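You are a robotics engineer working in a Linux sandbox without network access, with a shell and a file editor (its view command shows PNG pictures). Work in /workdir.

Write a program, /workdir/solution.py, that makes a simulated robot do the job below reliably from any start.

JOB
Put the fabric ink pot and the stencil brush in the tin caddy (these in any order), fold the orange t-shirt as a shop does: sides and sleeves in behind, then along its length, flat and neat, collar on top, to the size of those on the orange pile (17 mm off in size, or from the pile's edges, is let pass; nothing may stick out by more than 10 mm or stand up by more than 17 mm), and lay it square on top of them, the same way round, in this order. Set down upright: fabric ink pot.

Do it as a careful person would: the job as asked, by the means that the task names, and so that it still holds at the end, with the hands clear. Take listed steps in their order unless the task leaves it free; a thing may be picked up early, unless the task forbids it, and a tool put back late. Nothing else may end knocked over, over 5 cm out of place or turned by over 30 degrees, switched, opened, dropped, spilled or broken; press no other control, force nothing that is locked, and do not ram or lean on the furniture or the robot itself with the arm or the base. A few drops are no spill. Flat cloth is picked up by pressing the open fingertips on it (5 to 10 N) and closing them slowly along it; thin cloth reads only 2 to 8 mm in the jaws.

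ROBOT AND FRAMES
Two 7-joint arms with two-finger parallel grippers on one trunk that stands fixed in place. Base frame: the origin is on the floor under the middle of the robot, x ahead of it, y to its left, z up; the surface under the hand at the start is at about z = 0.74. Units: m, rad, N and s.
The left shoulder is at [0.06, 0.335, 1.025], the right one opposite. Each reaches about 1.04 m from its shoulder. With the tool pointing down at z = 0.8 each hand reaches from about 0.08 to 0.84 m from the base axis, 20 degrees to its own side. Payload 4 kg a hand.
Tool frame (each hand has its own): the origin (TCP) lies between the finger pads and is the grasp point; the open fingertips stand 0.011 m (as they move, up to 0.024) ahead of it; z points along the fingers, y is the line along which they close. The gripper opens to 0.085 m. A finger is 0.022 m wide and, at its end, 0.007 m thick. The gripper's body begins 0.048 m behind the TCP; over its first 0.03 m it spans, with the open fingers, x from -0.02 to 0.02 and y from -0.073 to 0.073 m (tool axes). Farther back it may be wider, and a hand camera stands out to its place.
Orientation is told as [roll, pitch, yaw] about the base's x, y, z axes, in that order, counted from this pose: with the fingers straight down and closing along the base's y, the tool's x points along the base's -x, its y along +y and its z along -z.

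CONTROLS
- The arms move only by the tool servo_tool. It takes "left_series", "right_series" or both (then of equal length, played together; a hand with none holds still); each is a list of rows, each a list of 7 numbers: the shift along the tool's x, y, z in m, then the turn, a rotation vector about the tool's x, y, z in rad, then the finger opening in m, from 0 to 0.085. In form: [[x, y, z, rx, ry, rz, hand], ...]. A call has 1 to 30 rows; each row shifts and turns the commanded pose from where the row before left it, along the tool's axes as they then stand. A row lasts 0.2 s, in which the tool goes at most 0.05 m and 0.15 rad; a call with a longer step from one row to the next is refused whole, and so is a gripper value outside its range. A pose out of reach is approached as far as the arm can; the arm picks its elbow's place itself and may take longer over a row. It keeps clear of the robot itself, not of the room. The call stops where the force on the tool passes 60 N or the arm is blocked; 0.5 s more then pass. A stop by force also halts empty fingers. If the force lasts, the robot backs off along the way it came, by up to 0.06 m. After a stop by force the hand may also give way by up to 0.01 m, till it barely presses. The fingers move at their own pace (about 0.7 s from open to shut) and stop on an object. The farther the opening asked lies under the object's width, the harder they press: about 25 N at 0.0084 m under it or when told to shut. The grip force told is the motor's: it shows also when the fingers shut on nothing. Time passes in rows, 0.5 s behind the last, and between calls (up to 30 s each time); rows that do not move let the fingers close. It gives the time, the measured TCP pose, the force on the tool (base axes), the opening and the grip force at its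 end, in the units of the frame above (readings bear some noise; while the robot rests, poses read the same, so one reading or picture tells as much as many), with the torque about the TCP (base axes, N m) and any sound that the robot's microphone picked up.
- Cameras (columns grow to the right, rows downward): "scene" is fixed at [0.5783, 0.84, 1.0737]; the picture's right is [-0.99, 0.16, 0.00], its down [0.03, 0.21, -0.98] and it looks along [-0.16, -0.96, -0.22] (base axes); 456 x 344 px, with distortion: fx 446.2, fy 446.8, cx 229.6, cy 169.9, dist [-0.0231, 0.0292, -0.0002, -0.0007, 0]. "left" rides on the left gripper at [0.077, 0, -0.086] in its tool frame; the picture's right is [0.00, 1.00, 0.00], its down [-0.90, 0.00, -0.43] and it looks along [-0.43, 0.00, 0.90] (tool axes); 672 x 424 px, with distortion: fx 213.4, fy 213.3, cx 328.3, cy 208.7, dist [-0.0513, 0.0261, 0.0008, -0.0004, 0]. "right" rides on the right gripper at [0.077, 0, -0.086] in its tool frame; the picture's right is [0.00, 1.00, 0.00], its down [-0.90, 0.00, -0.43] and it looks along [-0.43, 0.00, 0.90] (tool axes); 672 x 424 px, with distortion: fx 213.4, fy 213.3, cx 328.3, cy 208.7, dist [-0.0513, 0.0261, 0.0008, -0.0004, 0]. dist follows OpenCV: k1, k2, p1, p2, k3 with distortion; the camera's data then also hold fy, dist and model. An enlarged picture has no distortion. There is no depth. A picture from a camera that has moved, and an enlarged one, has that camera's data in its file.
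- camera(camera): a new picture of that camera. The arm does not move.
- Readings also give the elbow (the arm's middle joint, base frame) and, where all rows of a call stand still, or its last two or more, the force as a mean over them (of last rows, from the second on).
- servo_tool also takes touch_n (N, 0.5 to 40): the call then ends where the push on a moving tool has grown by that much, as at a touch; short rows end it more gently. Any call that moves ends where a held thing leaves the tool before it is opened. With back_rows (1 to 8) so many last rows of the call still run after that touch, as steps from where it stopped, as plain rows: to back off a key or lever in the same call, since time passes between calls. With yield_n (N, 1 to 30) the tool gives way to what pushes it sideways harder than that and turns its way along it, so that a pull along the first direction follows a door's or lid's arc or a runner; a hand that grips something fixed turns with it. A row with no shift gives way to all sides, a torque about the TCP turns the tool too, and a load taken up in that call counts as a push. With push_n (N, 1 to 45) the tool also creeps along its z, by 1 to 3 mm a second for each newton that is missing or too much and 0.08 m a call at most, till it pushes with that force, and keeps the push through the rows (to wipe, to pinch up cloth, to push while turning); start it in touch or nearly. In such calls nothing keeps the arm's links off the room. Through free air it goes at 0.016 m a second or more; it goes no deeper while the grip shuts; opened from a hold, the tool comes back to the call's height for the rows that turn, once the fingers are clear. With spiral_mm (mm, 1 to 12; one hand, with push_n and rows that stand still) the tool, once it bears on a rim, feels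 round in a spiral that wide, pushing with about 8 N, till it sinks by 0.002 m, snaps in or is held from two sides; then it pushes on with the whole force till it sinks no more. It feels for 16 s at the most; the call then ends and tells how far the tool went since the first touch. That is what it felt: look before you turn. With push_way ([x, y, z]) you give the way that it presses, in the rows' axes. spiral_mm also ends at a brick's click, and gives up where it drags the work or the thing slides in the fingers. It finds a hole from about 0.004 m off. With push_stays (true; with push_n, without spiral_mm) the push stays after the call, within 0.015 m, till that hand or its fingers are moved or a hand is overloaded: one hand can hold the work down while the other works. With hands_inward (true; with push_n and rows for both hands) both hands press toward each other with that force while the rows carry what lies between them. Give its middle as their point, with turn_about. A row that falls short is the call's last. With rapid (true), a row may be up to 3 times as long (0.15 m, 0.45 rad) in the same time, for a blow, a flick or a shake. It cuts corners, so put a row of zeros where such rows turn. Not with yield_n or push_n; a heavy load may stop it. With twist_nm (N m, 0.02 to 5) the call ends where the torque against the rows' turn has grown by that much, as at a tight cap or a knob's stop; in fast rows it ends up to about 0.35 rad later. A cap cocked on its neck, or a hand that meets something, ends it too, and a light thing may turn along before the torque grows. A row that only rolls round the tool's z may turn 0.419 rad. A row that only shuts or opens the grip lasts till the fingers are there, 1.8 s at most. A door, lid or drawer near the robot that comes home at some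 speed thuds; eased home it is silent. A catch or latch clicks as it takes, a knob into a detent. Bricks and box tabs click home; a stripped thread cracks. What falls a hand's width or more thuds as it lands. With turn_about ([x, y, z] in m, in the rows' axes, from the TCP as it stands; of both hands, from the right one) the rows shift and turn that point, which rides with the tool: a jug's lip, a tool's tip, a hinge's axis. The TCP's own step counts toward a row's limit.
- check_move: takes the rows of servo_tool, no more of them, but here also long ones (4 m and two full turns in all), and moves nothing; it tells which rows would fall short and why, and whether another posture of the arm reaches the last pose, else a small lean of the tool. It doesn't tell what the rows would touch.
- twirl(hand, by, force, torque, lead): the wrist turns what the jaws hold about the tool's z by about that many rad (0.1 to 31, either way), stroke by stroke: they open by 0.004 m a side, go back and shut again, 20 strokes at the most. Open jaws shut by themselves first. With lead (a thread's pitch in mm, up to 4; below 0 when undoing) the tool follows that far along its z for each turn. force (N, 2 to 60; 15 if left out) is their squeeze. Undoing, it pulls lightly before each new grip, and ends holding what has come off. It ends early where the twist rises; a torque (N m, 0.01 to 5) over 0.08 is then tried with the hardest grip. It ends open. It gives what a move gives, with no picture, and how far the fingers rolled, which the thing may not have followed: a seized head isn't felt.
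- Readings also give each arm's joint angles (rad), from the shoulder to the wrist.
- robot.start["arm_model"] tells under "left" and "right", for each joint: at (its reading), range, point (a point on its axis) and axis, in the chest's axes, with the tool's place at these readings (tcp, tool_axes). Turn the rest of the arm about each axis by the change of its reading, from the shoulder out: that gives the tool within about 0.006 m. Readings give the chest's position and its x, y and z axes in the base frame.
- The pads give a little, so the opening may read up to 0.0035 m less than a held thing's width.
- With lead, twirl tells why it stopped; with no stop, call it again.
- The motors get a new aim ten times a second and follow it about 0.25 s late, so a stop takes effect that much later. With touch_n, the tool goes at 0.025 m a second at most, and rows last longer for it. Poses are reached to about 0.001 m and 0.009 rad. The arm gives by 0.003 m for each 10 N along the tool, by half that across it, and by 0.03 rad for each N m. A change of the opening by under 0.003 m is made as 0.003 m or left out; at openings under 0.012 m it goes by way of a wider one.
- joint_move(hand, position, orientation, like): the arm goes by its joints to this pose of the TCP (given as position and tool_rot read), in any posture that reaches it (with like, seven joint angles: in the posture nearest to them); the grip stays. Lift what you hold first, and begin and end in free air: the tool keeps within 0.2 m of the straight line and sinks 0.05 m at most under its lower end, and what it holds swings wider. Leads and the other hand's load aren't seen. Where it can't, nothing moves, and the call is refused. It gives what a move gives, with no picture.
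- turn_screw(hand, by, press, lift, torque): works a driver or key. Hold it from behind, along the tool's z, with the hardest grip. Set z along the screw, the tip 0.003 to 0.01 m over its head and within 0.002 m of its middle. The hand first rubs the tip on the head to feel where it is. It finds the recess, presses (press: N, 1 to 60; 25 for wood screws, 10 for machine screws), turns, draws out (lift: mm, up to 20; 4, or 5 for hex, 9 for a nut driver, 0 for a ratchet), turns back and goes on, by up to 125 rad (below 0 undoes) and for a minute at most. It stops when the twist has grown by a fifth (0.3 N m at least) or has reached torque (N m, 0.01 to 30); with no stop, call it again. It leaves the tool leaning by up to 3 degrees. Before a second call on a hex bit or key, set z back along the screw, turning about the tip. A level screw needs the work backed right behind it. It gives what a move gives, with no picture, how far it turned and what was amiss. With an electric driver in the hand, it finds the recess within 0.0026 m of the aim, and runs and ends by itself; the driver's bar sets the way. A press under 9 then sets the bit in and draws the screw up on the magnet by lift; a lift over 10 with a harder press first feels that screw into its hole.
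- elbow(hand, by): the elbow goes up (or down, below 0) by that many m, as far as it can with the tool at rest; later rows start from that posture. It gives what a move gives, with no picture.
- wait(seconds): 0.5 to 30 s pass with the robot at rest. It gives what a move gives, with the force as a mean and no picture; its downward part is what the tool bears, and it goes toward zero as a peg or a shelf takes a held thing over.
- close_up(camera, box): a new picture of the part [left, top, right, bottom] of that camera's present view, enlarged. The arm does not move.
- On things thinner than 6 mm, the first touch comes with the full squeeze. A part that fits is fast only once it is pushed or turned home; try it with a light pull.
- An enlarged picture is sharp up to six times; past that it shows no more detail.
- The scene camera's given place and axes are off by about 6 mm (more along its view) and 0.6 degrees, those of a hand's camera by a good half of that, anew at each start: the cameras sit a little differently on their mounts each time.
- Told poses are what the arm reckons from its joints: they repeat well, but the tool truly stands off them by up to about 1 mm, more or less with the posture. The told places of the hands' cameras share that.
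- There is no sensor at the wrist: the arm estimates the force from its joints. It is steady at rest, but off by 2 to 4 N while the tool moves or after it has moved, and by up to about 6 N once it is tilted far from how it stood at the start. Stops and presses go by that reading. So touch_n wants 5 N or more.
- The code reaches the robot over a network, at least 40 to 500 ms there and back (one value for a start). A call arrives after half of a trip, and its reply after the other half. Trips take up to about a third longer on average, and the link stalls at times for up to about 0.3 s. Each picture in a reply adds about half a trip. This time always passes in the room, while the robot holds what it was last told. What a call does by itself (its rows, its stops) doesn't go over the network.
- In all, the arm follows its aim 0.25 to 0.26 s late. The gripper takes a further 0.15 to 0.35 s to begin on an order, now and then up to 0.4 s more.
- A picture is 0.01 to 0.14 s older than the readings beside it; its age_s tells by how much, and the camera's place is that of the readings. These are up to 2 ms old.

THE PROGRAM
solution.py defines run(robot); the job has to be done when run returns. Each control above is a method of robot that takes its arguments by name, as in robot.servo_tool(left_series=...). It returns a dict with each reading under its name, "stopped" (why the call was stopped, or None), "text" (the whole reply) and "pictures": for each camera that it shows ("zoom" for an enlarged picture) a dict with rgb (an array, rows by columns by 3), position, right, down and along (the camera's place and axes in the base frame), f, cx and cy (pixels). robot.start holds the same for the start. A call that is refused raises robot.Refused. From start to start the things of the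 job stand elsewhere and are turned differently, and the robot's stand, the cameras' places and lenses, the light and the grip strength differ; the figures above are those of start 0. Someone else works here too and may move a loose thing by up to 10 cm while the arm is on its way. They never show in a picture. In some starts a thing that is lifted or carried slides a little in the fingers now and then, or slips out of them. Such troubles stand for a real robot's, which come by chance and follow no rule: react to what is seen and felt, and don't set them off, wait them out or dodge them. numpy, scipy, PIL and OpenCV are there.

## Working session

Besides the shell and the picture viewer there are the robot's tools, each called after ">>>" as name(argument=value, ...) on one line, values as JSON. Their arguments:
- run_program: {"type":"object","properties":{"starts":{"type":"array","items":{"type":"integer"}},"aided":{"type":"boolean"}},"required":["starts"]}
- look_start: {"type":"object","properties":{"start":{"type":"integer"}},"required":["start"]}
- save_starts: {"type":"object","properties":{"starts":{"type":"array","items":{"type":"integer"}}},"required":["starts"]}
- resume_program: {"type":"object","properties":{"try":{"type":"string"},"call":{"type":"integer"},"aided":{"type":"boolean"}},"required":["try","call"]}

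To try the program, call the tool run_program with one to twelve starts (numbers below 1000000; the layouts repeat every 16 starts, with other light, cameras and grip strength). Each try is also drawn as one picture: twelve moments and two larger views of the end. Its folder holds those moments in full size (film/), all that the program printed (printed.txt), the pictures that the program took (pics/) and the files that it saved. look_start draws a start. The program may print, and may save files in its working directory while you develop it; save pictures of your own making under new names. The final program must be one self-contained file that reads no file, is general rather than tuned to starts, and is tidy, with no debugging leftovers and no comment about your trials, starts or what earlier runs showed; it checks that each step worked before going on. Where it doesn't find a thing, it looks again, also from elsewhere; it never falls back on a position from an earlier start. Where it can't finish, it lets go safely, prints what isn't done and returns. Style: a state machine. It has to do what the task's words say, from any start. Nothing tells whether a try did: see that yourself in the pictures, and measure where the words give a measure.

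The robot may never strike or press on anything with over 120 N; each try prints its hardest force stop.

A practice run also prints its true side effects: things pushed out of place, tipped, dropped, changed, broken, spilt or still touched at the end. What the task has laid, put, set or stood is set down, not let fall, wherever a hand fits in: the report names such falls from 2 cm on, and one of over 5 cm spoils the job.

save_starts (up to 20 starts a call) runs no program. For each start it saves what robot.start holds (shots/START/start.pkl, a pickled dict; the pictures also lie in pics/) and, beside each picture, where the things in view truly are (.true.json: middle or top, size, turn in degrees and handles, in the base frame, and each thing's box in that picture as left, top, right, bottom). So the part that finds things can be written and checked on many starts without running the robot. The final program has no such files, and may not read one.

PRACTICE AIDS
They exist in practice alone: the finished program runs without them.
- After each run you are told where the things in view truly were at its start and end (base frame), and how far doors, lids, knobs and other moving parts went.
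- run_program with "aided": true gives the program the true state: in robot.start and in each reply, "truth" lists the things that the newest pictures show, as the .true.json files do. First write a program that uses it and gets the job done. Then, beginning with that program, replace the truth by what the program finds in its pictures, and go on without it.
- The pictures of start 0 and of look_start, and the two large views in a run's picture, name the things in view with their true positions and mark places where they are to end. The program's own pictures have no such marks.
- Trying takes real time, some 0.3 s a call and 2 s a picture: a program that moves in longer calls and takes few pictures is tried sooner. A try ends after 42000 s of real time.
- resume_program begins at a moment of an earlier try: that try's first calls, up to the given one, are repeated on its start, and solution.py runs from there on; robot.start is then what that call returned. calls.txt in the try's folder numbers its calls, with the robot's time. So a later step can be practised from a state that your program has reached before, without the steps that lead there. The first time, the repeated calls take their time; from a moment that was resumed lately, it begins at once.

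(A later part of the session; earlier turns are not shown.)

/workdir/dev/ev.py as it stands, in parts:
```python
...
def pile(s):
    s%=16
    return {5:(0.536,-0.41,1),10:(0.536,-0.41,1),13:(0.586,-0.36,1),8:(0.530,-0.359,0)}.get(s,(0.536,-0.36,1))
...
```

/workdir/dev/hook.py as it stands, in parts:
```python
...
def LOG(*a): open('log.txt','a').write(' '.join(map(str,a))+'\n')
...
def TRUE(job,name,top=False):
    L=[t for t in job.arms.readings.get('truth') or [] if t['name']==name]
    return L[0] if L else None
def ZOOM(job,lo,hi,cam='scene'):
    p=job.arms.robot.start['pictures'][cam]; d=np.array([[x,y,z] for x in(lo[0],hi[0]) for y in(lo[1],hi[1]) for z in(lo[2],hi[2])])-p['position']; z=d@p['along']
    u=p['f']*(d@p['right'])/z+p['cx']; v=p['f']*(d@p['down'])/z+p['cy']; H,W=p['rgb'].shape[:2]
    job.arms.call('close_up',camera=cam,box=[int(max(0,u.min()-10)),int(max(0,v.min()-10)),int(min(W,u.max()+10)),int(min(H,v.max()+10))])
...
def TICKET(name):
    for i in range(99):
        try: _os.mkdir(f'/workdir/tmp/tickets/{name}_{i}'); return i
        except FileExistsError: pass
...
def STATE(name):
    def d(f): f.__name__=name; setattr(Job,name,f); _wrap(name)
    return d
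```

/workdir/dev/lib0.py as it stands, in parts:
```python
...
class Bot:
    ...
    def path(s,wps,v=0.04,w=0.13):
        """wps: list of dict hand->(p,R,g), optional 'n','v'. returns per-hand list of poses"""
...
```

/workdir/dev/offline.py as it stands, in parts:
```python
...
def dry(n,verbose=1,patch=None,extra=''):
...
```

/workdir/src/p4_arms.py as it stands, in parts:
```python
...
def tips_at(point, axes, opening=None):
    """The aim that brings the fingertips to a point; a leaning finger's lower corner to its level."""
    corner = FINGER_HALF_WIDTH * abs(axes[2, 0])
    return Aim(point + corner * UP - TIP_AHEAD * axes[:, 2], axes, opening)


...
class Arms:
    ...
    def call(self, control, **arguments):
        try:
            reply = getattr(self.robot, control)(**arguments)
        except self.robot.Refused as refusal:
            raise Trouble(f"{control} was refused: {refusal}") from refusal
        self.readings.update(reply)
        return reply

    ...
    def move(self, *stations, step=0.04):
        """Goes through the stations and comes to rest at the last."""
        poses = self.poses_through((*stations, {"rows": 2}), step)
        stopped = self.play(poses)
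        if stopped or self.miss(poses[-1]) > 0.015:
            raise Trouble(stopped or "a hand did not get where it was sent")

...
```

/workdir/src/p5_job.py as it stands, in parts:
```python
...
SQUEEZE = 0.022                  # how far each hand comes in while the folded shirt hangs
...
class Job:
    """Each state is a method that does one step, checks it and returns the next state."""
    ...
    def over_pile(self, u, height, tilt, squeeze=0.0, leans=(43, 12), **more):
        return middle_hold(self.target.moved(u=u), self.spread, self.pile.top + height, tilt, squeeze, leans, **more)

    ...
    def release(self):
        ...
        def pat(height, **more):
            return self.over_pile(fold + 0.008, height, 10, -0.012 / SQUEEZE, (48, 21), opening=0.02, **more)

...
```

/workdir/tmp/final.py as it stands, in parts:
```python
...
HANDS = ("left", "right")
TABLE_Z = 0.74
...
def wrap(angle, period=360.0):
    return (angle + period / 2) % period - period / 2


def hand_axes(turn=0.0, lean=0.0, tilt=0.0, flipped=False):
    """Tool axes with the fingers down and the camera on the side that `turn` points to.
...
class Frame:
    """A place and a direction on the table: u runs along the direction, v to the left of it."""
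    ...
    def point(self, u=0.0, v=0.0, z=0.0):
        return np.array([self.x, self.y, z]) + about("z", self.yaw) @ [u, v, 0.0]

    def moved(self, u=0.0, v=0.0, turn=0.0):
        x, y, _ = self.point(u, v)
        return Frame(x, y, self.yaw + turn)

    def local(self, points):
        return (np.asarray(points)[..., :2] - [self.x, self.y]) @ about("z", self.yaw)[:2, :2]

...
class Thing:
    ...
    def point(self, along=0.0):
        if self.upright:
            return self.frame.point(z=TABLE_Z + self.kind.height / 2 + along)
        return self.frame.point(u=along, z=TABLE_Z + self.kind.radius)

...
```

```bash
cd /workdir; cat dev/hook.py dev/x5.py dev/tab.py dev/ev.py build.sh; cat dev/ed.py
```

```text
# ======================= dev hook
import time as _t, pickle as _pk
_T0=_t.time(); _N=[0]; STOP_AT=None; SHOTS=True
def LOG(*a): open('log.txt','a').write(' '.join(map(str,a))+'\n')
np.set_printoptions(precision=4,suppress=True,linewidth=200)
_call=Arms.call
def _logged(s,control,**k):
    _N[0]+=1
    try: r=_call(s,control,**k)
    except Trouble as e: LOG('   REFUSED',e); raise
    d=s.readings; hs=[h for h in HANDS if h+'_series' in k or k.get('hand')==h]
    LOG(f"  [{_N[0]}] t={d['clock']:.1f} {control} {k.get('camera','')}",{a:k[a] for a in('touch_n','push_n') if a in k} or '',(r.get('stopped') or '')[:100])
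    for h in hs: LOG('      ',h[0],np.round(d[h+'_position'],4),'F',d[h+'_wrist_force'],'w',d[h+'_grip_width'],'el',np.round(d[h+'_elbow'],2),'q',np.round(d[h+'_joint angles'],1))
    for l in r['text'].split('\n'):
        if 'reach' in l or 'sound' in l or 'short' in l: LOG('       !!',l[:200])
    return r
Arms.call=_logged
def TRUE(job,name,top=False):
    L=[t for t in job.arms.readings.get('truth') or [] if t['name']==name]
    return L[0] if L else None
def ZOOM(job,lo,hi,cam='scene'):
    p=job.arms.robot.start['pictures'][cam]; d=np.array([[x,y,z] for x in(lo[0],hi[0]) for y in(lo[1],hi[1]) for z in(lo[2],hi[2])])-p['position']; z=d@p['along']
    u=p['f']*(d@p['right'])/z+p['cx']; v=p['f']*(d@p['down'])/z+p['cy']; H,W=p['rgb'].shape[:2]
    job.arms.call('close_up',camera=cam,box=[int(max(0,u.min()-10)),int(max(0,v.min()-10)),int(min(W,u.max()+10)),int(min(H,v.max()+10))])
def _fmt(x):
    if isinstance(x,Frame): return f'({x.x:.4f},{x.y:.4f},{x.yaw:.1f})'
    if isinstance(x,Panel): return f'{_fmt(x.frame)} {x.length:.4f}x{x.width:.4f} top {x.top:.3f}'
    if isinstance(x,Thing): return f'{x.kind.name} {_fmt(x.frame)} up={x.upright}'
    return str(x)
def _spy(name):
    f=globals()[name]
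    def g(*a,**k):
        r=f(*a,**k); LOG('    =',name,_fmt(r)); return r
    globals()[name]=g
for _n in ('measure_shirt','measure_strip','measure_stack','find_caddy','find_thing','height_of_cloth','fit_mounts'): _spy(_n)
def SHIRT(job,tag):
    t=TRUE(job,'orange t-shirt')
    if t: LOG('    TRUTH',tag,{k:t[k] for k in('corners','top_z','own_corners','neck') if k in t})
def _wrap(name):
    f=getattr(Job,name)
    def g(s):
        LOG(f'STATE {name} call={_N[0]} real={_t.time()-_T0:.0f}')
        if name==STOP_AT: return None
        _ST[0]=name
        if name=='take':
            t=TRUE(s,s.thing.kind.name); LOG('    TAKE',_fmt(s.thing),s.grip,t and (t['centre'],t['yaw']))
        if SHOTS and name in('lay_on_pile','inspect'):
            c=s.pile.frame.point(z=0.74)
            ZOOM(s,c+([0,-0.1,0.02] if name=='lay_on_pile' else [-0.15,-0.13,0]),c+([0.25,0.1,0.3] if name=='lay_on_pile' else [0.15,0.13,0.11]))
        r=f(s)
        if name in('pinch_first_side','pinch_second_side','pinch_middle'): LOG('    PINCH',name,s.arms.width('left'),s.arms.width('right'))
        return r
    g.__name__=name; setattr(Job,name,g)
for _n in STATES if 'STATES' in globals() else ('survey locate approach take carry_across carry_to_caddy set_down check_caddy next_thing pinch_first_side fold_first_side pinch_second_side fold_second_side pinch_middle hang_over_pile lay_on_pile release inspect').split(): _wrap(_n)
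import os as _os
def TICKET(name):
    for i in range(99):
        try: _os.mkdir(f'/workdir/tmp/tickets/{name}_{i}'); return i
        except FileExistsError: pass
import re as _re
def START(): return int(_re.search(r'start(\d+)',_os.getcwd()).group(1))
def RESUME(robot,run,holding=True):
    s=open(f'/workdir/runs/{run}_start{START()}/log.txt').read(); job=Job(robot)
    a=_re.findall(r'array\(\[(.*?)\]\)',s[s.index('= fit_mounts'):],_re.S)[:2]
    job.arms.mounts=dict(zip(HANDS,[np.array([float(v) for v in x.split(',')]) for x in a]))
    def panel(n):
        v=[float(x) for x in _re.findall(n+r' \((\S+),(\S+),(\S+)\) (\S+)x(\S+) top (\S+)',s)[0]]; return Panel(Frame(*v[:3]),*v[3:])
    job.pile=panel('measure_stack'); job.shirt=panel('measure_shirt'); job.target=job.pile.frame; job.to_fetch=[]
    if holding: job.arms.asked={h:0.0 for h in HANDS}
    return job
_ST=['']
_cfa=Job.cloth_from_above
def _cfa2(s,*a,**k):
    try: return _cfa(s,*a,**k)
    finally:
        if _ST[0] in('pinch_second_side','pinch_middle','inspect'): SHIRT(s,_ST[0])
Job.cloth_from_above=_cfa2
def STATE(name):
    def d(f): f.__name__=name; setattr(Job,name,f); _wrap(name)
    return d
VAR=[(0.062,-0.064,0.018),(0.062,-0.064,0.025),(0.07,-0.07,0.02),(0.07,-0.07,0.028)]
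_hop=Job.hang_over_pile
def _h(s):
    LOG('    SPREAD',s.spread,[s.crease.local(s.arms.fingertips(h))[0] for h in HANDS])
    s.arms.look('left'); s.arms.look('right'); s.arms.call('camera',camera='scene'); SHIRT(s,'pinched')
    return _hop(s)
_h.__name__='hang_over_pile'; Job.hang_over_pile=_h
def run(robot):
    global SQUEEZE
    i=TICKET('x5'); V=VAR[i%len(VAR)]; LOG('VAR',i,V); SPREAD['left'],SPREAD['right'],SQUEEZE=V
    Job(robot).run()
# tab.py RUN: packets' corners against the pile's box, in mm
import sys,glob,re,ast,numpy as np; sys.path.insert(0,'/workdir/dev')
from ev import pile
for d in sorted(glob.glob(f'runs/{sys.argv[1]}_start*'),key=lambda s:int(s.split('start')[1])):
    s=int(d.split('start')[1]); px,py,yaw=pile(s); L=open(d+'/log.txt').read()
    g=lambda p:(re.findall(p,L) or [''])[-1]
    print(s,g(r'VAR \d+ (.*)'),'strip',g(r'measure_strip \S+ (\S+)'),'pinch',[tuple(round(float(v)*1e3,1) for v in x) for x in re.findall(r'PINCH \w+ (\S+) (\S+)',L)])
    a=np.radians(yaw); R=np.array([[np.cos(a),-np.sin(a)],[np.sin(a),np.cos(a)]])
    for tag,t in re.findall(r'TRUTH (lay\d|inspect\w*) (.*)',L):
        t=ast.literal_eval(t); c=(np.array(t['corners'])[:,:2]-[px,py])@R*1e3; n=(np.array(t['neck'][:2])-[px,py])@R*1e3
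        k=lambda su,sv:c[np.argmax(c@[su,sv])]
        print('    %-8s far L %4.0f R %4.0f | near L %4.0f R %4.0f u %4.0f %4.0f| neck %4.0f %4.0f | top %.3f'%(tag,k(1,1)[1]-94.5,k(1,-1)[1]+94.5,k(-1,1)[1]-94.5,k(-1,-1)[1]+94.5,k(-1,1)[0]+114.5,k(-1,-1)[0]+114.5,n[0]-114.5,n[1],t['top_z']))
# ev.py RUN [extra zooms] [starts...] -> tmp/m.png: last right picture from above with the true pile box, and the last zooms
import sys,glob,cv2,numpy as np; sys.path.insert(0,'/workdir/dev')
from util import *
def pile(s):
    s%=16
    return {5:(0.536,-0.41,1),10:(0.536,-0.41,1),13:(0.586,-0.36,1),8:(0.530,-0.359,0)}.get(s,(0.536,-0.36,1))
def tile(d,extra=0):
    s=int(d.split('start')[1]); px,py,yaw=pile(s)
    f=sorted(glob.glob(d+'/pics/*_right.png'))[-1]; p=loadpic(f)
    im=np.ascontiguousarray(ortho(p,0.80,px-0.15,px+0.1495,py-0.15,py+0.1495,0.001))[:300,:300].copy()
    a=np.radians(yaw); R=np.array([[np.cos(a),-np.sin(a)],[np.sin(a),np.cos(a)]])
    q=np.array([[1,1],[1,-1],[-1,-1],[-1,1]])*[0.1145,0.0945]@R.T
    cv2.polylines(im,[np.round(150-q[:,::-1]*1000).astype(np.int32)],True,(0,255,0),1)
    cv2.putText(im,d.split('/')[-1],(2,12),0,0.45,(0,0,255),1); out=[im]
    for z in sorted(glob.glob(d+'/pics/*_zoom.png'))[::-1][:1+extra]:
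        a=cv2.imread(z)[:,:,::-1]; k=min(360/a.shape[1],300/a.shape[0]); a=cv2.resize(a,None,fx=k,fy=k,interpolation=cv2.INTER_AREA)
        out.append(np.pad(a,((0,300-a.shape[0]),(0,360-a.shape[1]),(0,0))))
    o=np.hstack(out); return np.pad(o,((0,0),(0,300+360*(1+extra)-o.shape[1]),(0,0)))
if __name__=='__main__':
    ex=int(sys.argv[2]) if len(sys.argv)>2 else 0; n=3 if ex==0 else 2
    D=sorted(glob.glob(f'runs/{sys.argv[1]}_start*'),key=lambda s:int(s.split('start')[1]))
    if sys.argv[3:]: D=[d for d in D if d.split('start')[1] in sys.argv[3:]]
    T=[tile(d,ex) for d in D]
    T+=[np.zeros_like(T[0])]*(-len(T)%n)
    save('tmp/m.png',np.vstack([np.hstack(T[i:i+n]) for i in range(0,len(T),n)]))
#!/bin/sh
# build.sh [dev]: solution.py from src/ (with the logging hook if "dev")
cd /workdir; cat src/p1_base.py src/p2_view.py src/p3_find.py src/p4_arms.py src/p5_job.py > tmp/final.py
if [ "$1" = dev ]; then cat tmp/final.py dev/hook.py $2 > solution.py; else cp tmp/final.py solution.py; fi
class Ed:
    def __init__(s,p): s.p='/workdir/src/'+p; s.s=open(s.p).read()
    def __call__(s,a,b):
        assert s.s.count(a)==1,(a,s.s.count(a)); s.s=s.s.replace(a,b); open(s.p,'w').write(s.s); return s
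base,view,find,arms,job=(Ed(p) for p in('p1_base.py','p2_view.py','p3_find.py','p4_arms.py','p5_job.py'))
```

```bash
cd /workdir; python3 dev/tab.py 021; python3 dev/ev.py 021; ls shots | head -30; python3 - <<'E'
import json,glob
f=sorted(glob.glob('shots/0/pics/*scene*.true.json'))[0]
for t in json.load(open(f)) if isinstance(json.load(open(f)),list) else json.load(open(f))['things']: print(t)
E
```

```text
0 (0.062, -0.064, 0.025) strip 0.4353x0.1927 pinch [(4.7, 4.0), (4.3, 5.0), (6.8, 6.8)]
    inspect  far L   13 R   -9 | near L  -12 R   -5 u    3    3| neck  -13    7 | top 0.819
1 (0.07, -0.07, 0.02) strip 0.4341x0.1894 pinch [(4.4, 5.1), (4.1, 4.1), (7.5, 7.1)]
    inspect  far L    9 R    1 | near L  -15 R   -9 u   -2    3| neck   -9   -3 | top 0.820
2 (0.07, -0.07, 0.028) strip 0.4418x0.1910 pinch [(5.3, 3.6), (4.8, 4.8), (8.0, 7.7)]
    inspect  far L   19 R   -5 | near L   -7 R  -11 u    9    9| neck   -9  -10 | top 0.820
3 (0.07, -0.07, 0.02) strip 0.4360x0.1958 pinch [(4.5, 4.0), (5.1, 4.0), (7.2, 8.3)]
    inspect  far L    4 R  -11 | near L  -12 R   -4 u    9    9| neck   -1    3 | top 0.828
4 (0.07, -0.07, 0.028) strip 0.4382x0.1925 pinch [(4.0, 4.4), (7.7, 4.0), (6.8, 7.9)]
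    inspect  far L    9 R  -22 | near L   -7 R  -10 u   13    5| neck   -5  -10 | top 0.820
5 (0.07, -0.07, 0.028) strip 0.4358x0.1945 pinch [(4.4, 3.6), (4.0, 4.0), (6.4, 7.2)]
    inspect  far L   14 R   -7 | near L   -9 R   -7 u    8    8| neck   -8   -4 | top 0.819
6 (0.062, -0.064, 0.025) strip 0.4348x0.2012 pinch [(4.0, 3.6), (4.8, 4.0), (7.6, 6.8)]
    inspect  far L   -6 R  -15 | near L   -5 R   -2 u    8    1| neck  -13   -2 | top 0.819
8 (0.062, -0.064, 0.018) strip 0.4350x0.1909 pinch [(4.4, 4.8), (4.4, 4.8), (6.5, 6.5)]
    inspect  far L   12 R  -14 | near L   -8 R   -7 u   12   -2| neck   -8  -10 | top 0.815
10 (0.062, -0.064, 0.025) strip 0.4414x0.1974 pinch [(4.3, 4.9), (7.6, 4.3), (7.6, 6.8)]
    inspect  far L   -5 R  -18 | near L  -21 R   -6 u   -5   -4| neck  -10  -10 | top 0.822
11 (0.062, -0.064, 0.018) strip 0.4359x0.1938 pinch [(4.8, 4.0), (4.4, 4.4), (6.4, 7.2)]
    inspect  far L    3 R  -16 | near L  -11 R  -10 u    9    6| neck   -6   -9 | top 0.817
13 (0.062, -0.064, 0.018) strip 0.4361x0.1948 pinch [(4.3, 5.1), (3.9, 3.5), (5.9, 7.4)]
    inspect  far L   -3 R    9 | near L   -8 R   -9 u   16   -3| neck   -8  -32 | top 0.816
14 (0.07, -0.07, 0.02) strip 0.4362x0.1922 pinch [(4.4, 3.2), (3.2, 3.6), (6.4, 6.0)]
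    inspect  far L    8 R  -20 | near L   -8 R   -1 u    9   -0| neck   -4   -7 | top 0.819
0
1
10
11
12
13
14
15
16
17
18
2
20
22
27
3
32
33
34
36
4
5
6
7
8
9
{'name': 'fabric ink pot', 'centre': [0.51, -0.214, 0.766], 'size': [0.048, 0.048, 0.052], 'yaw': -98.0, 'tilt': 0, 'foot_top_z': [0.74, 0.792], 'box': [179, 186, 199, 212]}
{'name': 'tin caddy', 'top': [0.735, -0.365, 0.743], 'size': [0.156, 0.106], 'yaw': -90.0}
{'name': 'stencil brush', 'centre': [0.545, 0.254, 0.787], 'size': [0.024, 0.024, 0.094], 'yaw': -113.0, 'tilt': 0, 'foot_top_z': [0.74, 0.834], 'box': [178, 247, 196, 313]}
{'name': 'orange t-shirt', 'centre': [0.646, -0.005, 0.742], 'corners': [[0.761, -0.258, 0.743], [0.761, 0.247, 0.743], [0.415, 0.161, 0.742], [0.415, -0.172, 0.742]], 'top_z': 0.748, 'own_corners': [[0.415, 0.161, 0.742], [0.415, -0.172, 0.742], [0.761, -0.258, 0.743], [0.761, 0.247, 0.743]], 'lies_open': 1.0, 'neck': [0.849, -0.005, 0.742], 'box': [1, 206, 261, 319]}
{'name': 'folded orange t-shirt', 'centre': [0.536, -0.36, 0.771], 'size': [0.189, 0.229, 0.021], 'yaw': -89.0, 'tilt': 0, 'foot_top_z': [0.761, 0.782], 'box': [135, 172, 218, 195]}
{'name': 'folded orange t-shirt', 'centre': [0.535, -0.368, 0.75], 'size': [0.189, 0.229, 0.021], 'yaw': -91.0, 'tilt': 0, 'foot_top_z': [0.738, 0.762], 'box': [137, 189, 219, 202]}
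{'name': 'tin caddy', 'centre': [0.735, -0.365, 0.755], 'size': [0.17, 0.12, 0.03], 'yaw': -90.0, 'tilt': 0, 'foot_top_z': [0.74, 0.77], 'box': [75, 177, 127, 206]}
```

View /workdir/tmp/m.png

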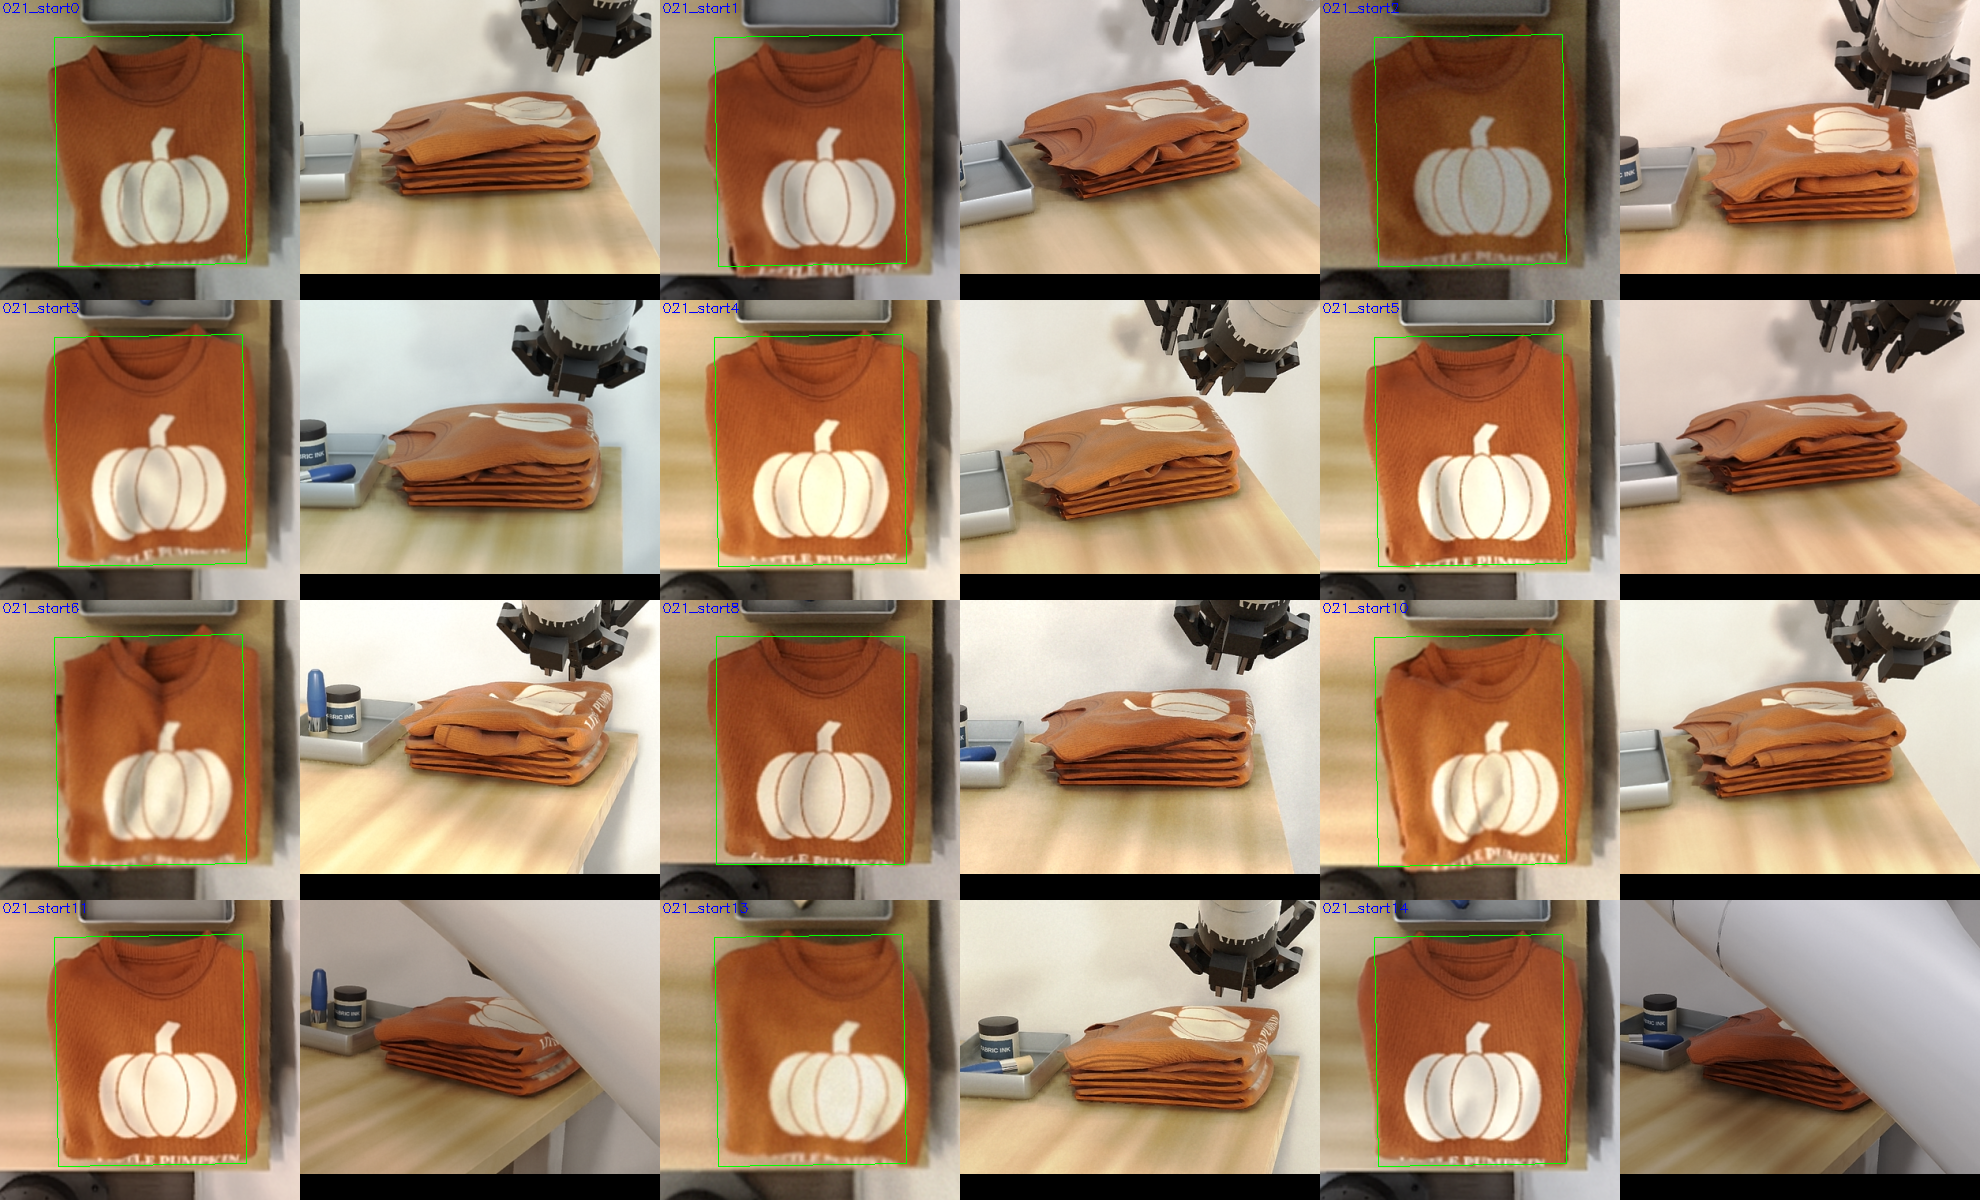

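```bash
cd /workdir; cat > dev/ov.py <<'E'
# ov.py RUN...: sleeve tips across the strip / packet (mm), and the packet's outline widths
import sys,glob,re,ast,numpy as np,cv2; sys.path.insert(0,'/workdir/dev')
from ev import pile
for run in sys.argv[1:]:
  for d in sorted(glob.glob(f'runs/{run}_start*'),key=lambda s:int(s.split('start')[1])):
    s=int(d.split('start')[1]); px,py,yaw=pile(s); L=open(d+'/log.txt').read()
    T={k:ast.literal_eval(t) for k,t in re.findall(r'TRUTH (\w+) (.*)',L)}
    st=re.findall(r'measure_strip \((\S+),(\S+),(\S+)\) (\S+)x(\S+)',L)
    if not st or 'inspect' not in T or 'pinch_middle' not in T: continue
    x,y,a,l,w=map(float,st[-1])
    def loc(p,x,y,a):
        a=np.radians(a); return (np.array(p)[...,:2]-[x,y])@np.array([[np.cos(a),-np.sin(a)],[np.sin(a),np.cos(a)]])*1e3
    o=loc(T['pinch_middle']['own_corners'],x,y,a); f=loc(T['inspect']['own_corners'],px,py,yaw); c=loc(T['inspect']['corners'],px,py,yaw)
    k=lambda su,sv:c[np.argmax(c@[su,sv])]
    print(run,s,(re.findall(r'VAR \d+ (.*)',L) or [''])[0],'w %.0f'%(w*1e3),'strip hem',o[:2,1].round(),'slv',o[2:,1].round(),'| final hem',f[:2,1].round(),f[:2,0].round(),'slv',f[2:,1].round(),f[2:,0].round(),'farw %.0f'%(k(1,1)[1]-k(1,-1)[1]))
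E
python3 dev/ov.py 021 020 019; cat dev/util.py | head -40
```

```text
021 0 (0.062, -0.064, 0.025) w 193 strip hem [ 51. -47.] slv [ 38. -40.] | final hem [ 51. -43.] [62. 53.] slv [26. -3.] [47. 41.] farw 211
021 1 (0.07, -0.07, 0.02) w 189 strip hem [ 62. -44.] slv [ 37. -33.] | final hem [ 82. -66.] [42. 65.] slv [12.  8.] [28. 22.] farw 197
021 2 (0.07, -0.07, 0.028) w 191 strip hem [ 66. -29.] slv [ 47. -33.] | final hem [ 93. -58.] [52. 59.] slv [12. -4.] [59. 42.] farw 214
021 3 (0.07, -0.07, 0.02) w 196 strip hem [ 60. -41.] slv [ 38. -35.] | final hem [ 65. -44.] [39. 75.] slv [9. 3.] [44. 17.] farw 204
021 4 (0.07, -0.07, 0.028) w 192 strip hem [ 61. -37.] slv [ 46. -37.] | final hem [ 72. -44.] [52. 61.] slv [14. 11.] [49. 23.] farw 220
021 5 (0.07, -0.07, 0.028) w 194 strip hem [ 66. -45.] slv [ 42. -36.] | final hem [ 64. -46.] [51. 68.] slv [-2.  8.] [34. 26.] farw 210
021 6 (0.062, -0.064, 0.025) w 201 strip hem [ 68. -53.] slv [ 42. -34.] | final hem [ 74. -47.] [47. 45.] slv [11. 26.] [44. 33.] farw 198
021 8 (0.062, -0.064, 0.018) w 191 strip hem [ 46. -45.] slv [ 45. -36.] | final hem [ 50. -45.] [86. 60.] slv [17. -6.] [54. 50.] farw 215
021 10 (0.062, -0.064, 0.025) w 197 strip hem [ 58. -40.] slv [ 44. -34.] | final hem [ 88. -49.] [56. 52.] slv [15. -4.] [47. 17.] farw 202
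021 11 (0.062, -0.064, 0.018) w 194 strip hem [ 63. -43.] slv [ 47. -35.] | final hem [ 71. -56.] [79. 65.] slv [17.  3.] [50. 39.] farw 208
021 13 (0.062, -0.064, 0.018) w 195 strip hem [ 57. -35.] slv [ 44. -30.] | final hem [ 50. -54.] [86. 58.] slv [ 2. -3.] [51. 48.] farw 177
021 14 (0.07, -0.07, 0.02) w 192 strip hem [ 47. -51.] slv [ 46. -40.] | final hem [ 40. -64.] [84. 64.] slv [15.  0.] [58. 54.] farw 217
020 0  w 191 strip hem [ 52. -50.] slv [ 43. -47.] | final hem [ 31. -46.] [78. 56.] slv [20. 13.] [61. 24.] farw 173
020 1  w 186 strip hem [ 57. -29.] slv [ 48. -37.] | final hem [ 45. -32.] [71. 45.] slv [28.  5.] [62. 38.] farw 212
020 2  w 186 strip hem [ 66. -39.] slv [ 59. -54.] | final hem [ 94. -18.] [87. 63.] slv [24. 18.] [68. 33.] farw 207
020 4  w 192 strip hem [ 52. -37.] slv [ 48. -48.] | final hem [ 48. -43.] [81. 59.] slv [13.  5.] [46. 34.] farw 203
020 5  w 190 strip hem [ 62. -51.] slv [ 49. -42.] | final hem [ 80. -43.] [72. 66.] slv [22. 18.] [51. 40.] farw 190
020 6  w 195 strip hem [ 59. -50.] slv [ 46. -20.] | final hem [ 66. -52.] [75. 63.] slv [31.  1.] [60. 26.] farw 216
020 10  w 187 strip hem [ 46. -37.] slv [ 50. -49.] | final hem [ 48. -11.] [46. 52.] slv [23. -6.] [44. 35.] farw 204
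020 11  w 205 strip hem [ 69. -58.] slv [ 42. -30.] | final hem [ 80. -68.] [83. 72.] slv [18. 13.] [44. 55.] farw 232
020 15  w 180 strip hem [ 47. -49.] slv [ 54. -63.] | final hem [ 61. -54.] [76. 77.] slv [20. 11.] [70. 36.] farw 189
import numpy as np, cv2, json, pickle
def project(pic, P):
    P=np.asarray(P,float); d=P-np.asarray(pic['position'])
    z=d@np.asarray(pic['along']); z=np.where(z>1e-3,z,np.nan)
    x=d@np.asarray(pic['right'])/z; y=d@np.asarray(pic['down'])/z
    k1,k2,p1,p2,k3=pic.get('dist',[0]*5) if pic.get('dist') is not None else [0]*5
    r2=x*x+y*y; g=1+r2*(k1+r2*(k2+r2*k3))
    xd=x*g+2*p1*x*y+p2*(r2+2*x*x); yd=y*g+p1*(r2+2*y*y)+2*p2*x*y
    return np.stack([pic['f']*xd+pic['cx'],pic.get('fy',pic['f'])*yd+pic['cy']],-1)
def ortho(pic,z,x0=0.3,x1=1.0,y0=-0.6,y1=0.5,res=0.001):
    xs=np.arange(x1,x0,-res); ys=np.arange(y1,y0,-res)
    X,Y=np.meshgrid(xs,ys,indexing='ij')
    uv=np.nan_to_num(project(pic,np.stack([X,Y,np.full_like(X,z)],-1)),nan=-10).astype(np.float32)
    return cv2.remap(pic['rgb'],uv[...,0],uv[...,1],cv2.INTER_CUBIC)
def grid(img,x1=1.0,y1=0.5,res=0.001,step=0.05):
    img=img.copy(); h,w=img.shape[:2]
    ov=img.copy()
    for x in np.arange(np.floor(x1/step)*step,x1-h*res,-step):
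        r=int(round((x1-x)/res)); cv2.line(ov,(0,r),(w,r),(0,255,255),1); cv2.putText(img,f'{x:.2f}',(0,r-2),0,0.4,(0,0,255),1);cv2.putText(ov,f'{x:.2f}',(0,r-2),0,0.4,(0,0,255),1)
    for y in np.arange(np.floor(y1/step)*step,y1-w*res,-step):
        c=int(round((y1-y)/res)); cv2.line(ov,(c,0),(c,h),(0,255,255),1); cv2.putText(img,f'{y:.2f}',(c+2,12),0,0.35,(0,0,255),1);cv2.putText(ov,f'{y:.2f}',(c+2,12),0,0.35,(0,0,255),1)
    return cv2.addWeighted(img,0.7,ov,0.3,0)
def loadpic(png):
    p=json.load(open(png[:-4]+'.json'))
    p={k:(np.array(v) if isinstance(v,list) else v) for k,v in p.items()}
    p['rgb']=cv2.imread(png)[:,:,::-1].copy(); return p
def save(name,rgb): cv2.imwrite(name,np.ascontiguousarray(rgb[:,:,::-1]))
def start(s): return pickle.load(open(f'/workdir/shots/{s}/start.pkl','rb'))
```

```bash
cd /workdir; cat dev/mont.py; ls runs/021_start5/pics | tail -20; python3 dev/mont.py 4 480 $(for s in 1 3 4 5 8 14 0 6; do ls runs/021_start$s/pics/*_zoom.png | head -1; done)
```

```text
import sys,cv2,numpy as np
def mont(files,out,cols=3,w=660):
    ims=[]
    for f in files:
        a=cv2.imread(f); a=cv2.resize(a,(w,int(a.shape[0]*w/a.shape[1])),interpolation=cv2.INTER_CUBIC if w>a.shape[1] else cv2.INTER_AREA)
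        cv2.putText(a,f.split('/')[-1],(4,14),0,0.5,(255,0,0),1); ims.append(a)
    rows=[]
    for i in range(0,len(ims),cols):
        r=ims[i:i+cols]; h=max(a.shape[0] for a in r)
        r=[np.pad(a,((0,h-a.shape[0]),(0,0),(0,0))) for a in r]+[np.zeros((h,w,3),np.uint8)]*(cols-len(r))
        rows.append(np.hstack(r))
    cv2.imwrite(out,np.vstack(rows))
if __name__=='__main__': mont(sys.argv[3:],'/workdir/tmp/m.png',int(sys.argv[1]),int(sys.argv[2]))
074_right.json
074_right.png
078_right.json
078_right.png
092_right.json
092_right.png
101_right.json
101_right.png
110_left.json
110_left.png
111_right.json
111_right.png
112_scene.json
112_scene.png
114_zoom.json
114_zoom.png
120_zoom.json
120_zoom.png
123_right.json
123_right.png
```

View /workdir/tmp/m.png

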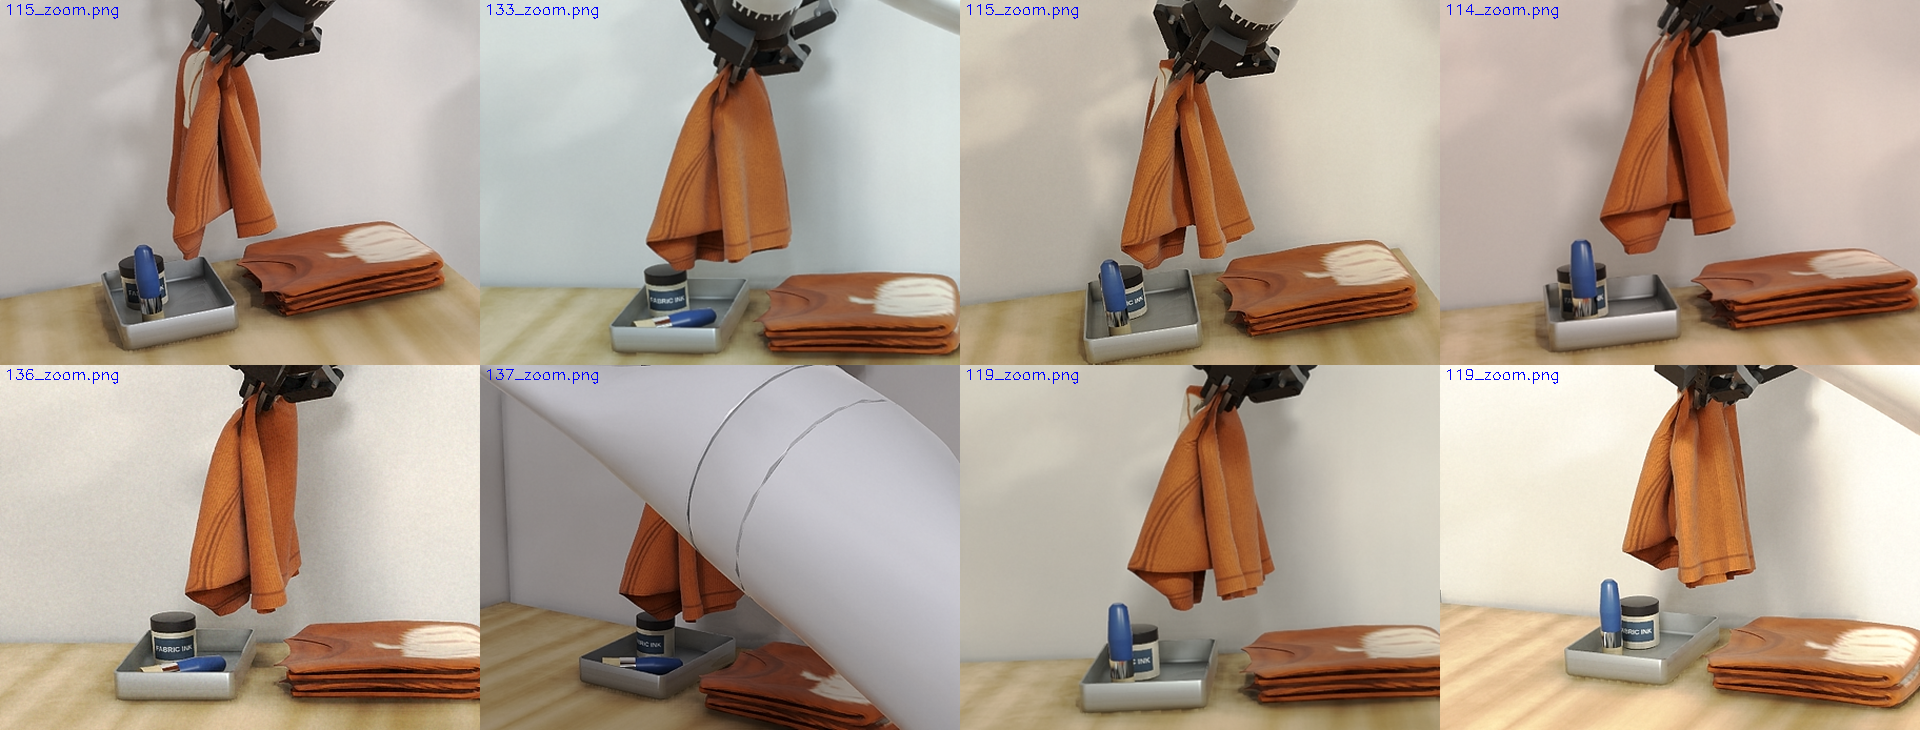

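```bash
cd /workdir
cat dev/offline.py | head -60; cat > dev/x6.py <<'E'
VAR=[(0.0,0),(0.02,0),(0.036,0),(0.02,15)]
TOE=0
SPREAD={"left":0.068,"right":-0.066}
def middle_hold(frame, spread, z, tilt=0.0, squeeze=0.0, leans=(40.0, 12.0), opening=None, **more):
    sq=max(squeeze,0)*SQUEEZE if squeeze>=0 else -0.012
    spread={"left":SPREAD["left"]-sq,"right":SPREAD["right"]+sq}
    rise={"left":0.002*squeeze,"right":0.0}; toe={"left":TOE*max(squeeze,0),"right":-TOE*max(squeeze,0)}
    return {**{hand: tips_at(frame.point(v=spread[hand], z=z + rise[hand]), hand_axes(frame.yaw - 90+toe[hand], lean, tilt), opening)
               for hand, lean in zip(HANDS, leans)}, **more}
def TRACK(s,tag,frame):
    s.arms.call('camera',camera='scene'); t=TRUE(s,'orange t-shirt')
    if not t: return
    f=lambda p:np.c_[frame.local(np.array(p).reshape(-1,3)),np.array(p).reshape(-1,3)[:,2]-0.74]*1e3
    LOG('    TRACK',tag,f(t['own_corners']).round().astype(int).tolist(),f(t['neck']).round().astype(int).tolist(),f(t['corners']).round().astype(int).tolist())
@STATE('hang_over_pile')
def _h(s):
    start, end = s.crease, s.pile.frame.moved(u=0.12); turn = wrap(end.yaw - start.yaw); s.target=s.pile.frame
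    TRACK(s,'pinched',start)
    for i,(xs, ys, turned, height, tilt, squeeze) in enumerate((
                (0.0, 0.0, 0.06, 0.12, 0, 0.2), (0.0, 0.0, 0.22, 0.18, 2, 0.6), (0.0, 0.03, 0.4, 0.235, 5, 1.0),
                (0.08, 0.05, 0.61, 0.27, 10, 1.0), (0.2, 0.21, 0.82, 0.29, 15, 1.0), (0.52, 0.56, 1.0, 0.295, 22, 1.0))):
        frame = Frame(start.x + xs * (end.x - start.x), start.y + ys * (end.y - start.y), start.yaw + turned * turn)
        leans = (40 + 8 * min(1.0, 1.5 * squeeze), 12 - 9 * squeeze)
        s.arms.move(middle_hold(frame, s.spread, TABLE_Z + height, tilt, squeeze, leans))
        if i!=4: TRACK(s,f'up{height}',frame)
    s.arms.move(s.over_pile(0.12, 0.248, 32, 1.0, (48, 3))); TRACK(s,'over',s.target)
    return s.lay_on_pile
@STATE('lay_on_pile')
def _l(s):
    fold = 0.0165 - s.pile.length / 2
    for st in ((0.12, 0.218, 32, 1.0, (48, 3)),(0.092,0.19,28,0.9,(47,4)),(0.064, 0.163, 24, 0.8, (46, 5)),(0.02,0.123,22,0.57,(45,7)),(-0.025,0.083,19,0.33,(44,10)),(fold + 0.025, 0.043, 17, 0.1),(fold, 0.02, 15)):
        s.arms.move(s.over_pile(*st),step=0.028); TRACK(s,f'dn{st[1]}',s.target)
        if st[1] in(0.19,0.123):
            c=s.pile.frame.point(z=0.74); ZOOM(s,c+[-0.05,-0.1,0.02],c+[0.22,0.1,0.25])
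    return s.release
def run(robot):
    global SQUEEZE,TOE
    i=TICKET('x6'); V=VAR[i%len(VAR)]; LOG('VAR',i,V); SQUEEZE,TOE=V; SQUEEZE+=1e-6
    Job(robot).run()
E
./build.sh dev dev/x6.py; python3 -c "import solution"; sed -i 's/-0.012 \/ SQUEEZE/-0.012 \/ SQUEEZE/' src/p5_job.py
```

```text
# kinematic dry run of the final program with stubbed perception: python3 dev/offline.py 0 5 13 ...
import sys,json; sys.path.insert(0,'/workdir/dev')
from sim import *
def dry(n,verbose=1,patch=None,extra=''):
    G={'__name__':'__main__'}; exec(open('/workdir/tmp/final.py').read()+extra,G); Frame,Panel,Thing=G['Frame'],G['Panel'],G['Thing']
    T={t['name']+str(t['centre'][2]>0.76 if 'fold' in t['name'] else ''):t for c in('scene','left','right') for t in json.load(open(f'/workdir/shots/{n}/pics/000_{c}.true.json'))['things'] if 'centre' in t}
    px,py,_=T['folded orange t-shirtTrue']['centre']; sx,sy,_=T['orange t-shirt']['centre']; ox,oy=sx-0.646,sy+0.005
    f=Fake(n,verbose); f.wall=-0.51+oy; job=G['Job'](f); A=job.arms
    rect=lambda x0,x1,y0,y1: G['convex'](np.array([[x0,y0],[x1,y0],[x1,y1],[x0,y1]]))
    things={K:Thing(K,Frame(*T[K.name]['centre'][:2],T[K.name]['yaw']),T[K.name]['tilt']<45) for K in(G['POT'],G['BRUSH'])}
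    if patch: patch(G,things)
    class V:
        def cloth_outlines(s,z): return [(rect(0.415+ox,0.86+ox,-0.2+oy,0.19+oy),1),(rect(px-.11,px+.11,py-.0925,py+.0925),1)]
        def cloth_at(s,p,z):
            if p[1]<py+0.1: return s.cloth_outlines(z)[1][0]
            return rect(0.427+ox,(0.68 if f.tag=='pinch_second_side' else 0.612)+ox,-0.23+oy,0.215+oy)
    A.look=lambda h: V()
    G['find_caddy']=lambda *a: G['replace'](G['CADDY'],frame=Frame(0.735+ox,-0.365+oy)); G['fit_mounts']=lambda *a:({},0); G['height_of_cloth']=lambda *a:0.772
    G['measure_shirt']=lambda o: Panel(Frame(0.6375+ox,-0.005+oy),0.445,0.33)
    G['find_thing']=lambda K,*a: things[K]
    A.width=lambda h: A.asked[h]+(0.011 if A.asked[h]>0 and job.grip and f.tag in('take','carry_across','carry_to_caddy','set_down') else 0.006 if A.asked[h]==0 else 0)
    st=job.survey; seq=[]
    while st:
        f.tag=st.__name__
        if f.tag=='set_down': things[job.thing.kind]=job.thing
        if f.tag=='take': seq.append(f'{job.grip.hand[0]}{job.grip.turn:.0f}/{job.grip.lean}')
        try: st=st()
        except G['Trouble'] as e: print('TROUBLE',f.tag,e); break
    print('layout',n,'t=%.0f'%f.t,seq)
if __name__=='__main__':
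    for n in sys.argv[1:]: dry(int(n))
```

```bash
cd /workdir; sed -i 's/rise={"left":0.002\*squeeze/rise={"left":0.002*max(squeeze,0)/' dev/x6.py; ./build.sh dev dev/x6.py; python3 - <<'E'
import sys; sys.path.insert(0,'dev')
import offline
src=open('dev/x6.py').read().split('def TRACK')[0]
for sq,toe in ((0.036,0),(0.02,15)):
    for n in (0,13): offline.dry(n,1,extra='\n'+src+f'\nSQUEEZE={sq};TOE={toe}\n')
E
```

```text
  fold_first_sid t=153 rq6=0.003 step=0.351 | l [ 0.4  0.6 -0.2  2.1  0.8  0.5  0.3] r [ 0.2  0.6 -0.3  2.2  0.9  0.3  0.4]
  hang_over_pile t=208 grip=0.015 step=0.517 | l [ 0.3  1.2 -1.4  0.9  1.3  0.7  0.6] r [-0.1  0.3 -0.   1.6  0.   0.6 -1.5]
  lay_on_pile    t=212 grip=0.015 wall=-0.497 rq6=0.116 | l [ 0.4  1.2 -1.   1.6  1.9  0.4 -0.7] r [ 0.2  0.5  0.3  2.3  0.3  0.1 -1.8]
  release        t=214 wall=-0.497 rq6=0.116 | l [ 0.3  1.2 -1.   1.6  1.9  0.3 -0.6] r [ 0.4  0.5  0.5  2.2  0.5  0.3 -2. ]
layout 0 t=224 ['r90/15', 'r51/15']
  pinch_first_si t=167 arm=0.156 | l [ 0.2  1.2 -0.5  0.6  0.8  1.   2.5] r [ 0.8  0.7 -0.1  1.4  0.4  0.9 -1.1]
  fold_first_sid t=184 rq6=0.009 step=0.424 | l [ 0.4  0.7 -0.2  1.9  0.7  0.6  0.4] r [ 0.   0.7 -0.4  2.   0.8  0.4  0.5]
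  hang_over_pile t=239 grip=0.015 step=0.431 | l [ 0.4  1.3 -1.4  0.6  1.2  0.8  0.8] r [-0.1  0.4 -0.   1.5  0.   0.7 -1.5]
  lay_on_pile    t=243 grip=0.015 wall=-0.497 | l [ 0.3  1.2 -1.   1.5  1.6  0.3 -0.3] r [ 0.1  0.5  0.3  2.2  0.3  0.2 -1.8]
  release        t=246 wall=-0.497 | l [ 0.2  1.3 -1.1  1.5  1.5  0.3 -0.1] r [ 0.3  0.6  0.4  2.   0.4  0.4 -2. ]
layout 13 t=255 ['r90/15', 'l-17/15', 'r-25/15']
  fold_first_sid t=153 rq6=0.003 step=0.351 | l [ 0.4  0.6 -0.2  2.1  0.8  0.5  0.3] r [ 0.2  0.6 -0.3  2.2  0.9  0.3  0.4]
  hang_over_pile t=208 armgrip=0.076 grip=0.014 | l [ 0.4  1.  -1.1  1.   1.4  0.6 -0. ] r [ 0.   0.3  0.1  1.6  0.2  0.7 -1.9]
  lay_on_pile    t=212 armgrip=0.076 grip=0.014 wall=-0.497 rq6=0.122 | l [ 0.4  1.1 -1.   1.6  1.9  0.4 -0.7] r [ 0.1  0.4  0.3  2.3  0.5  0.1 -1.9]
  release        t=215 wall=-0.497 rq6=0.122 | l [ 0.3  1.2 -1.   1.6  1.9  0.2 -0.7] r [ 0.3  0.5  0.4  2.2  0.6  0.3 -2.2]
layout 0 t=224 ['r90/15', 'r51/15']
  pinch_first_si t=167 arm=0.156 | l [ 0.2  1.2 -0.5  0.6  0.8  1.   2.5] r [ 0.8  0.7 -0.1  1.4  0.4  0.9 -1.1]
  fold_first_sid t=184 rq6=0.009 step=0.424 | l [ 0.4  0.7 -0.2  1.9  0.7  0.6  0.4] r [ 0.   0.7 -0.4  2.   0.8  0.4  0.5]
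  hang_over_pile t=239 armgrip=0.076 grip=0.014 | l [ 0.4  1.1 -1.1  0.8  1.3  0.7  0.2] r [ 0.   0.4  0.1  1.4  0.2  0.7 -1.9]
  lay_on_pile    t=243 armgrip=0.076 grip=0.014 wall=-0.497 | l [ 0.3  1.2 -1.   1.5  1.6  0.3 -0.4] r [ 0.1  0.5  0.2  2.2  0.4  0.2 -1.9]
  release        t=246 wall=-0.497 | l [ 0.2  1.3 -1.   1.5  1.5  0.3 -0.1] r [ 0.3  0.6  0.3  2.   0.5  0.4 -2. ]
layout 13 t=255 ['r90/15', 'l-17/15', 'r-25/15']
```

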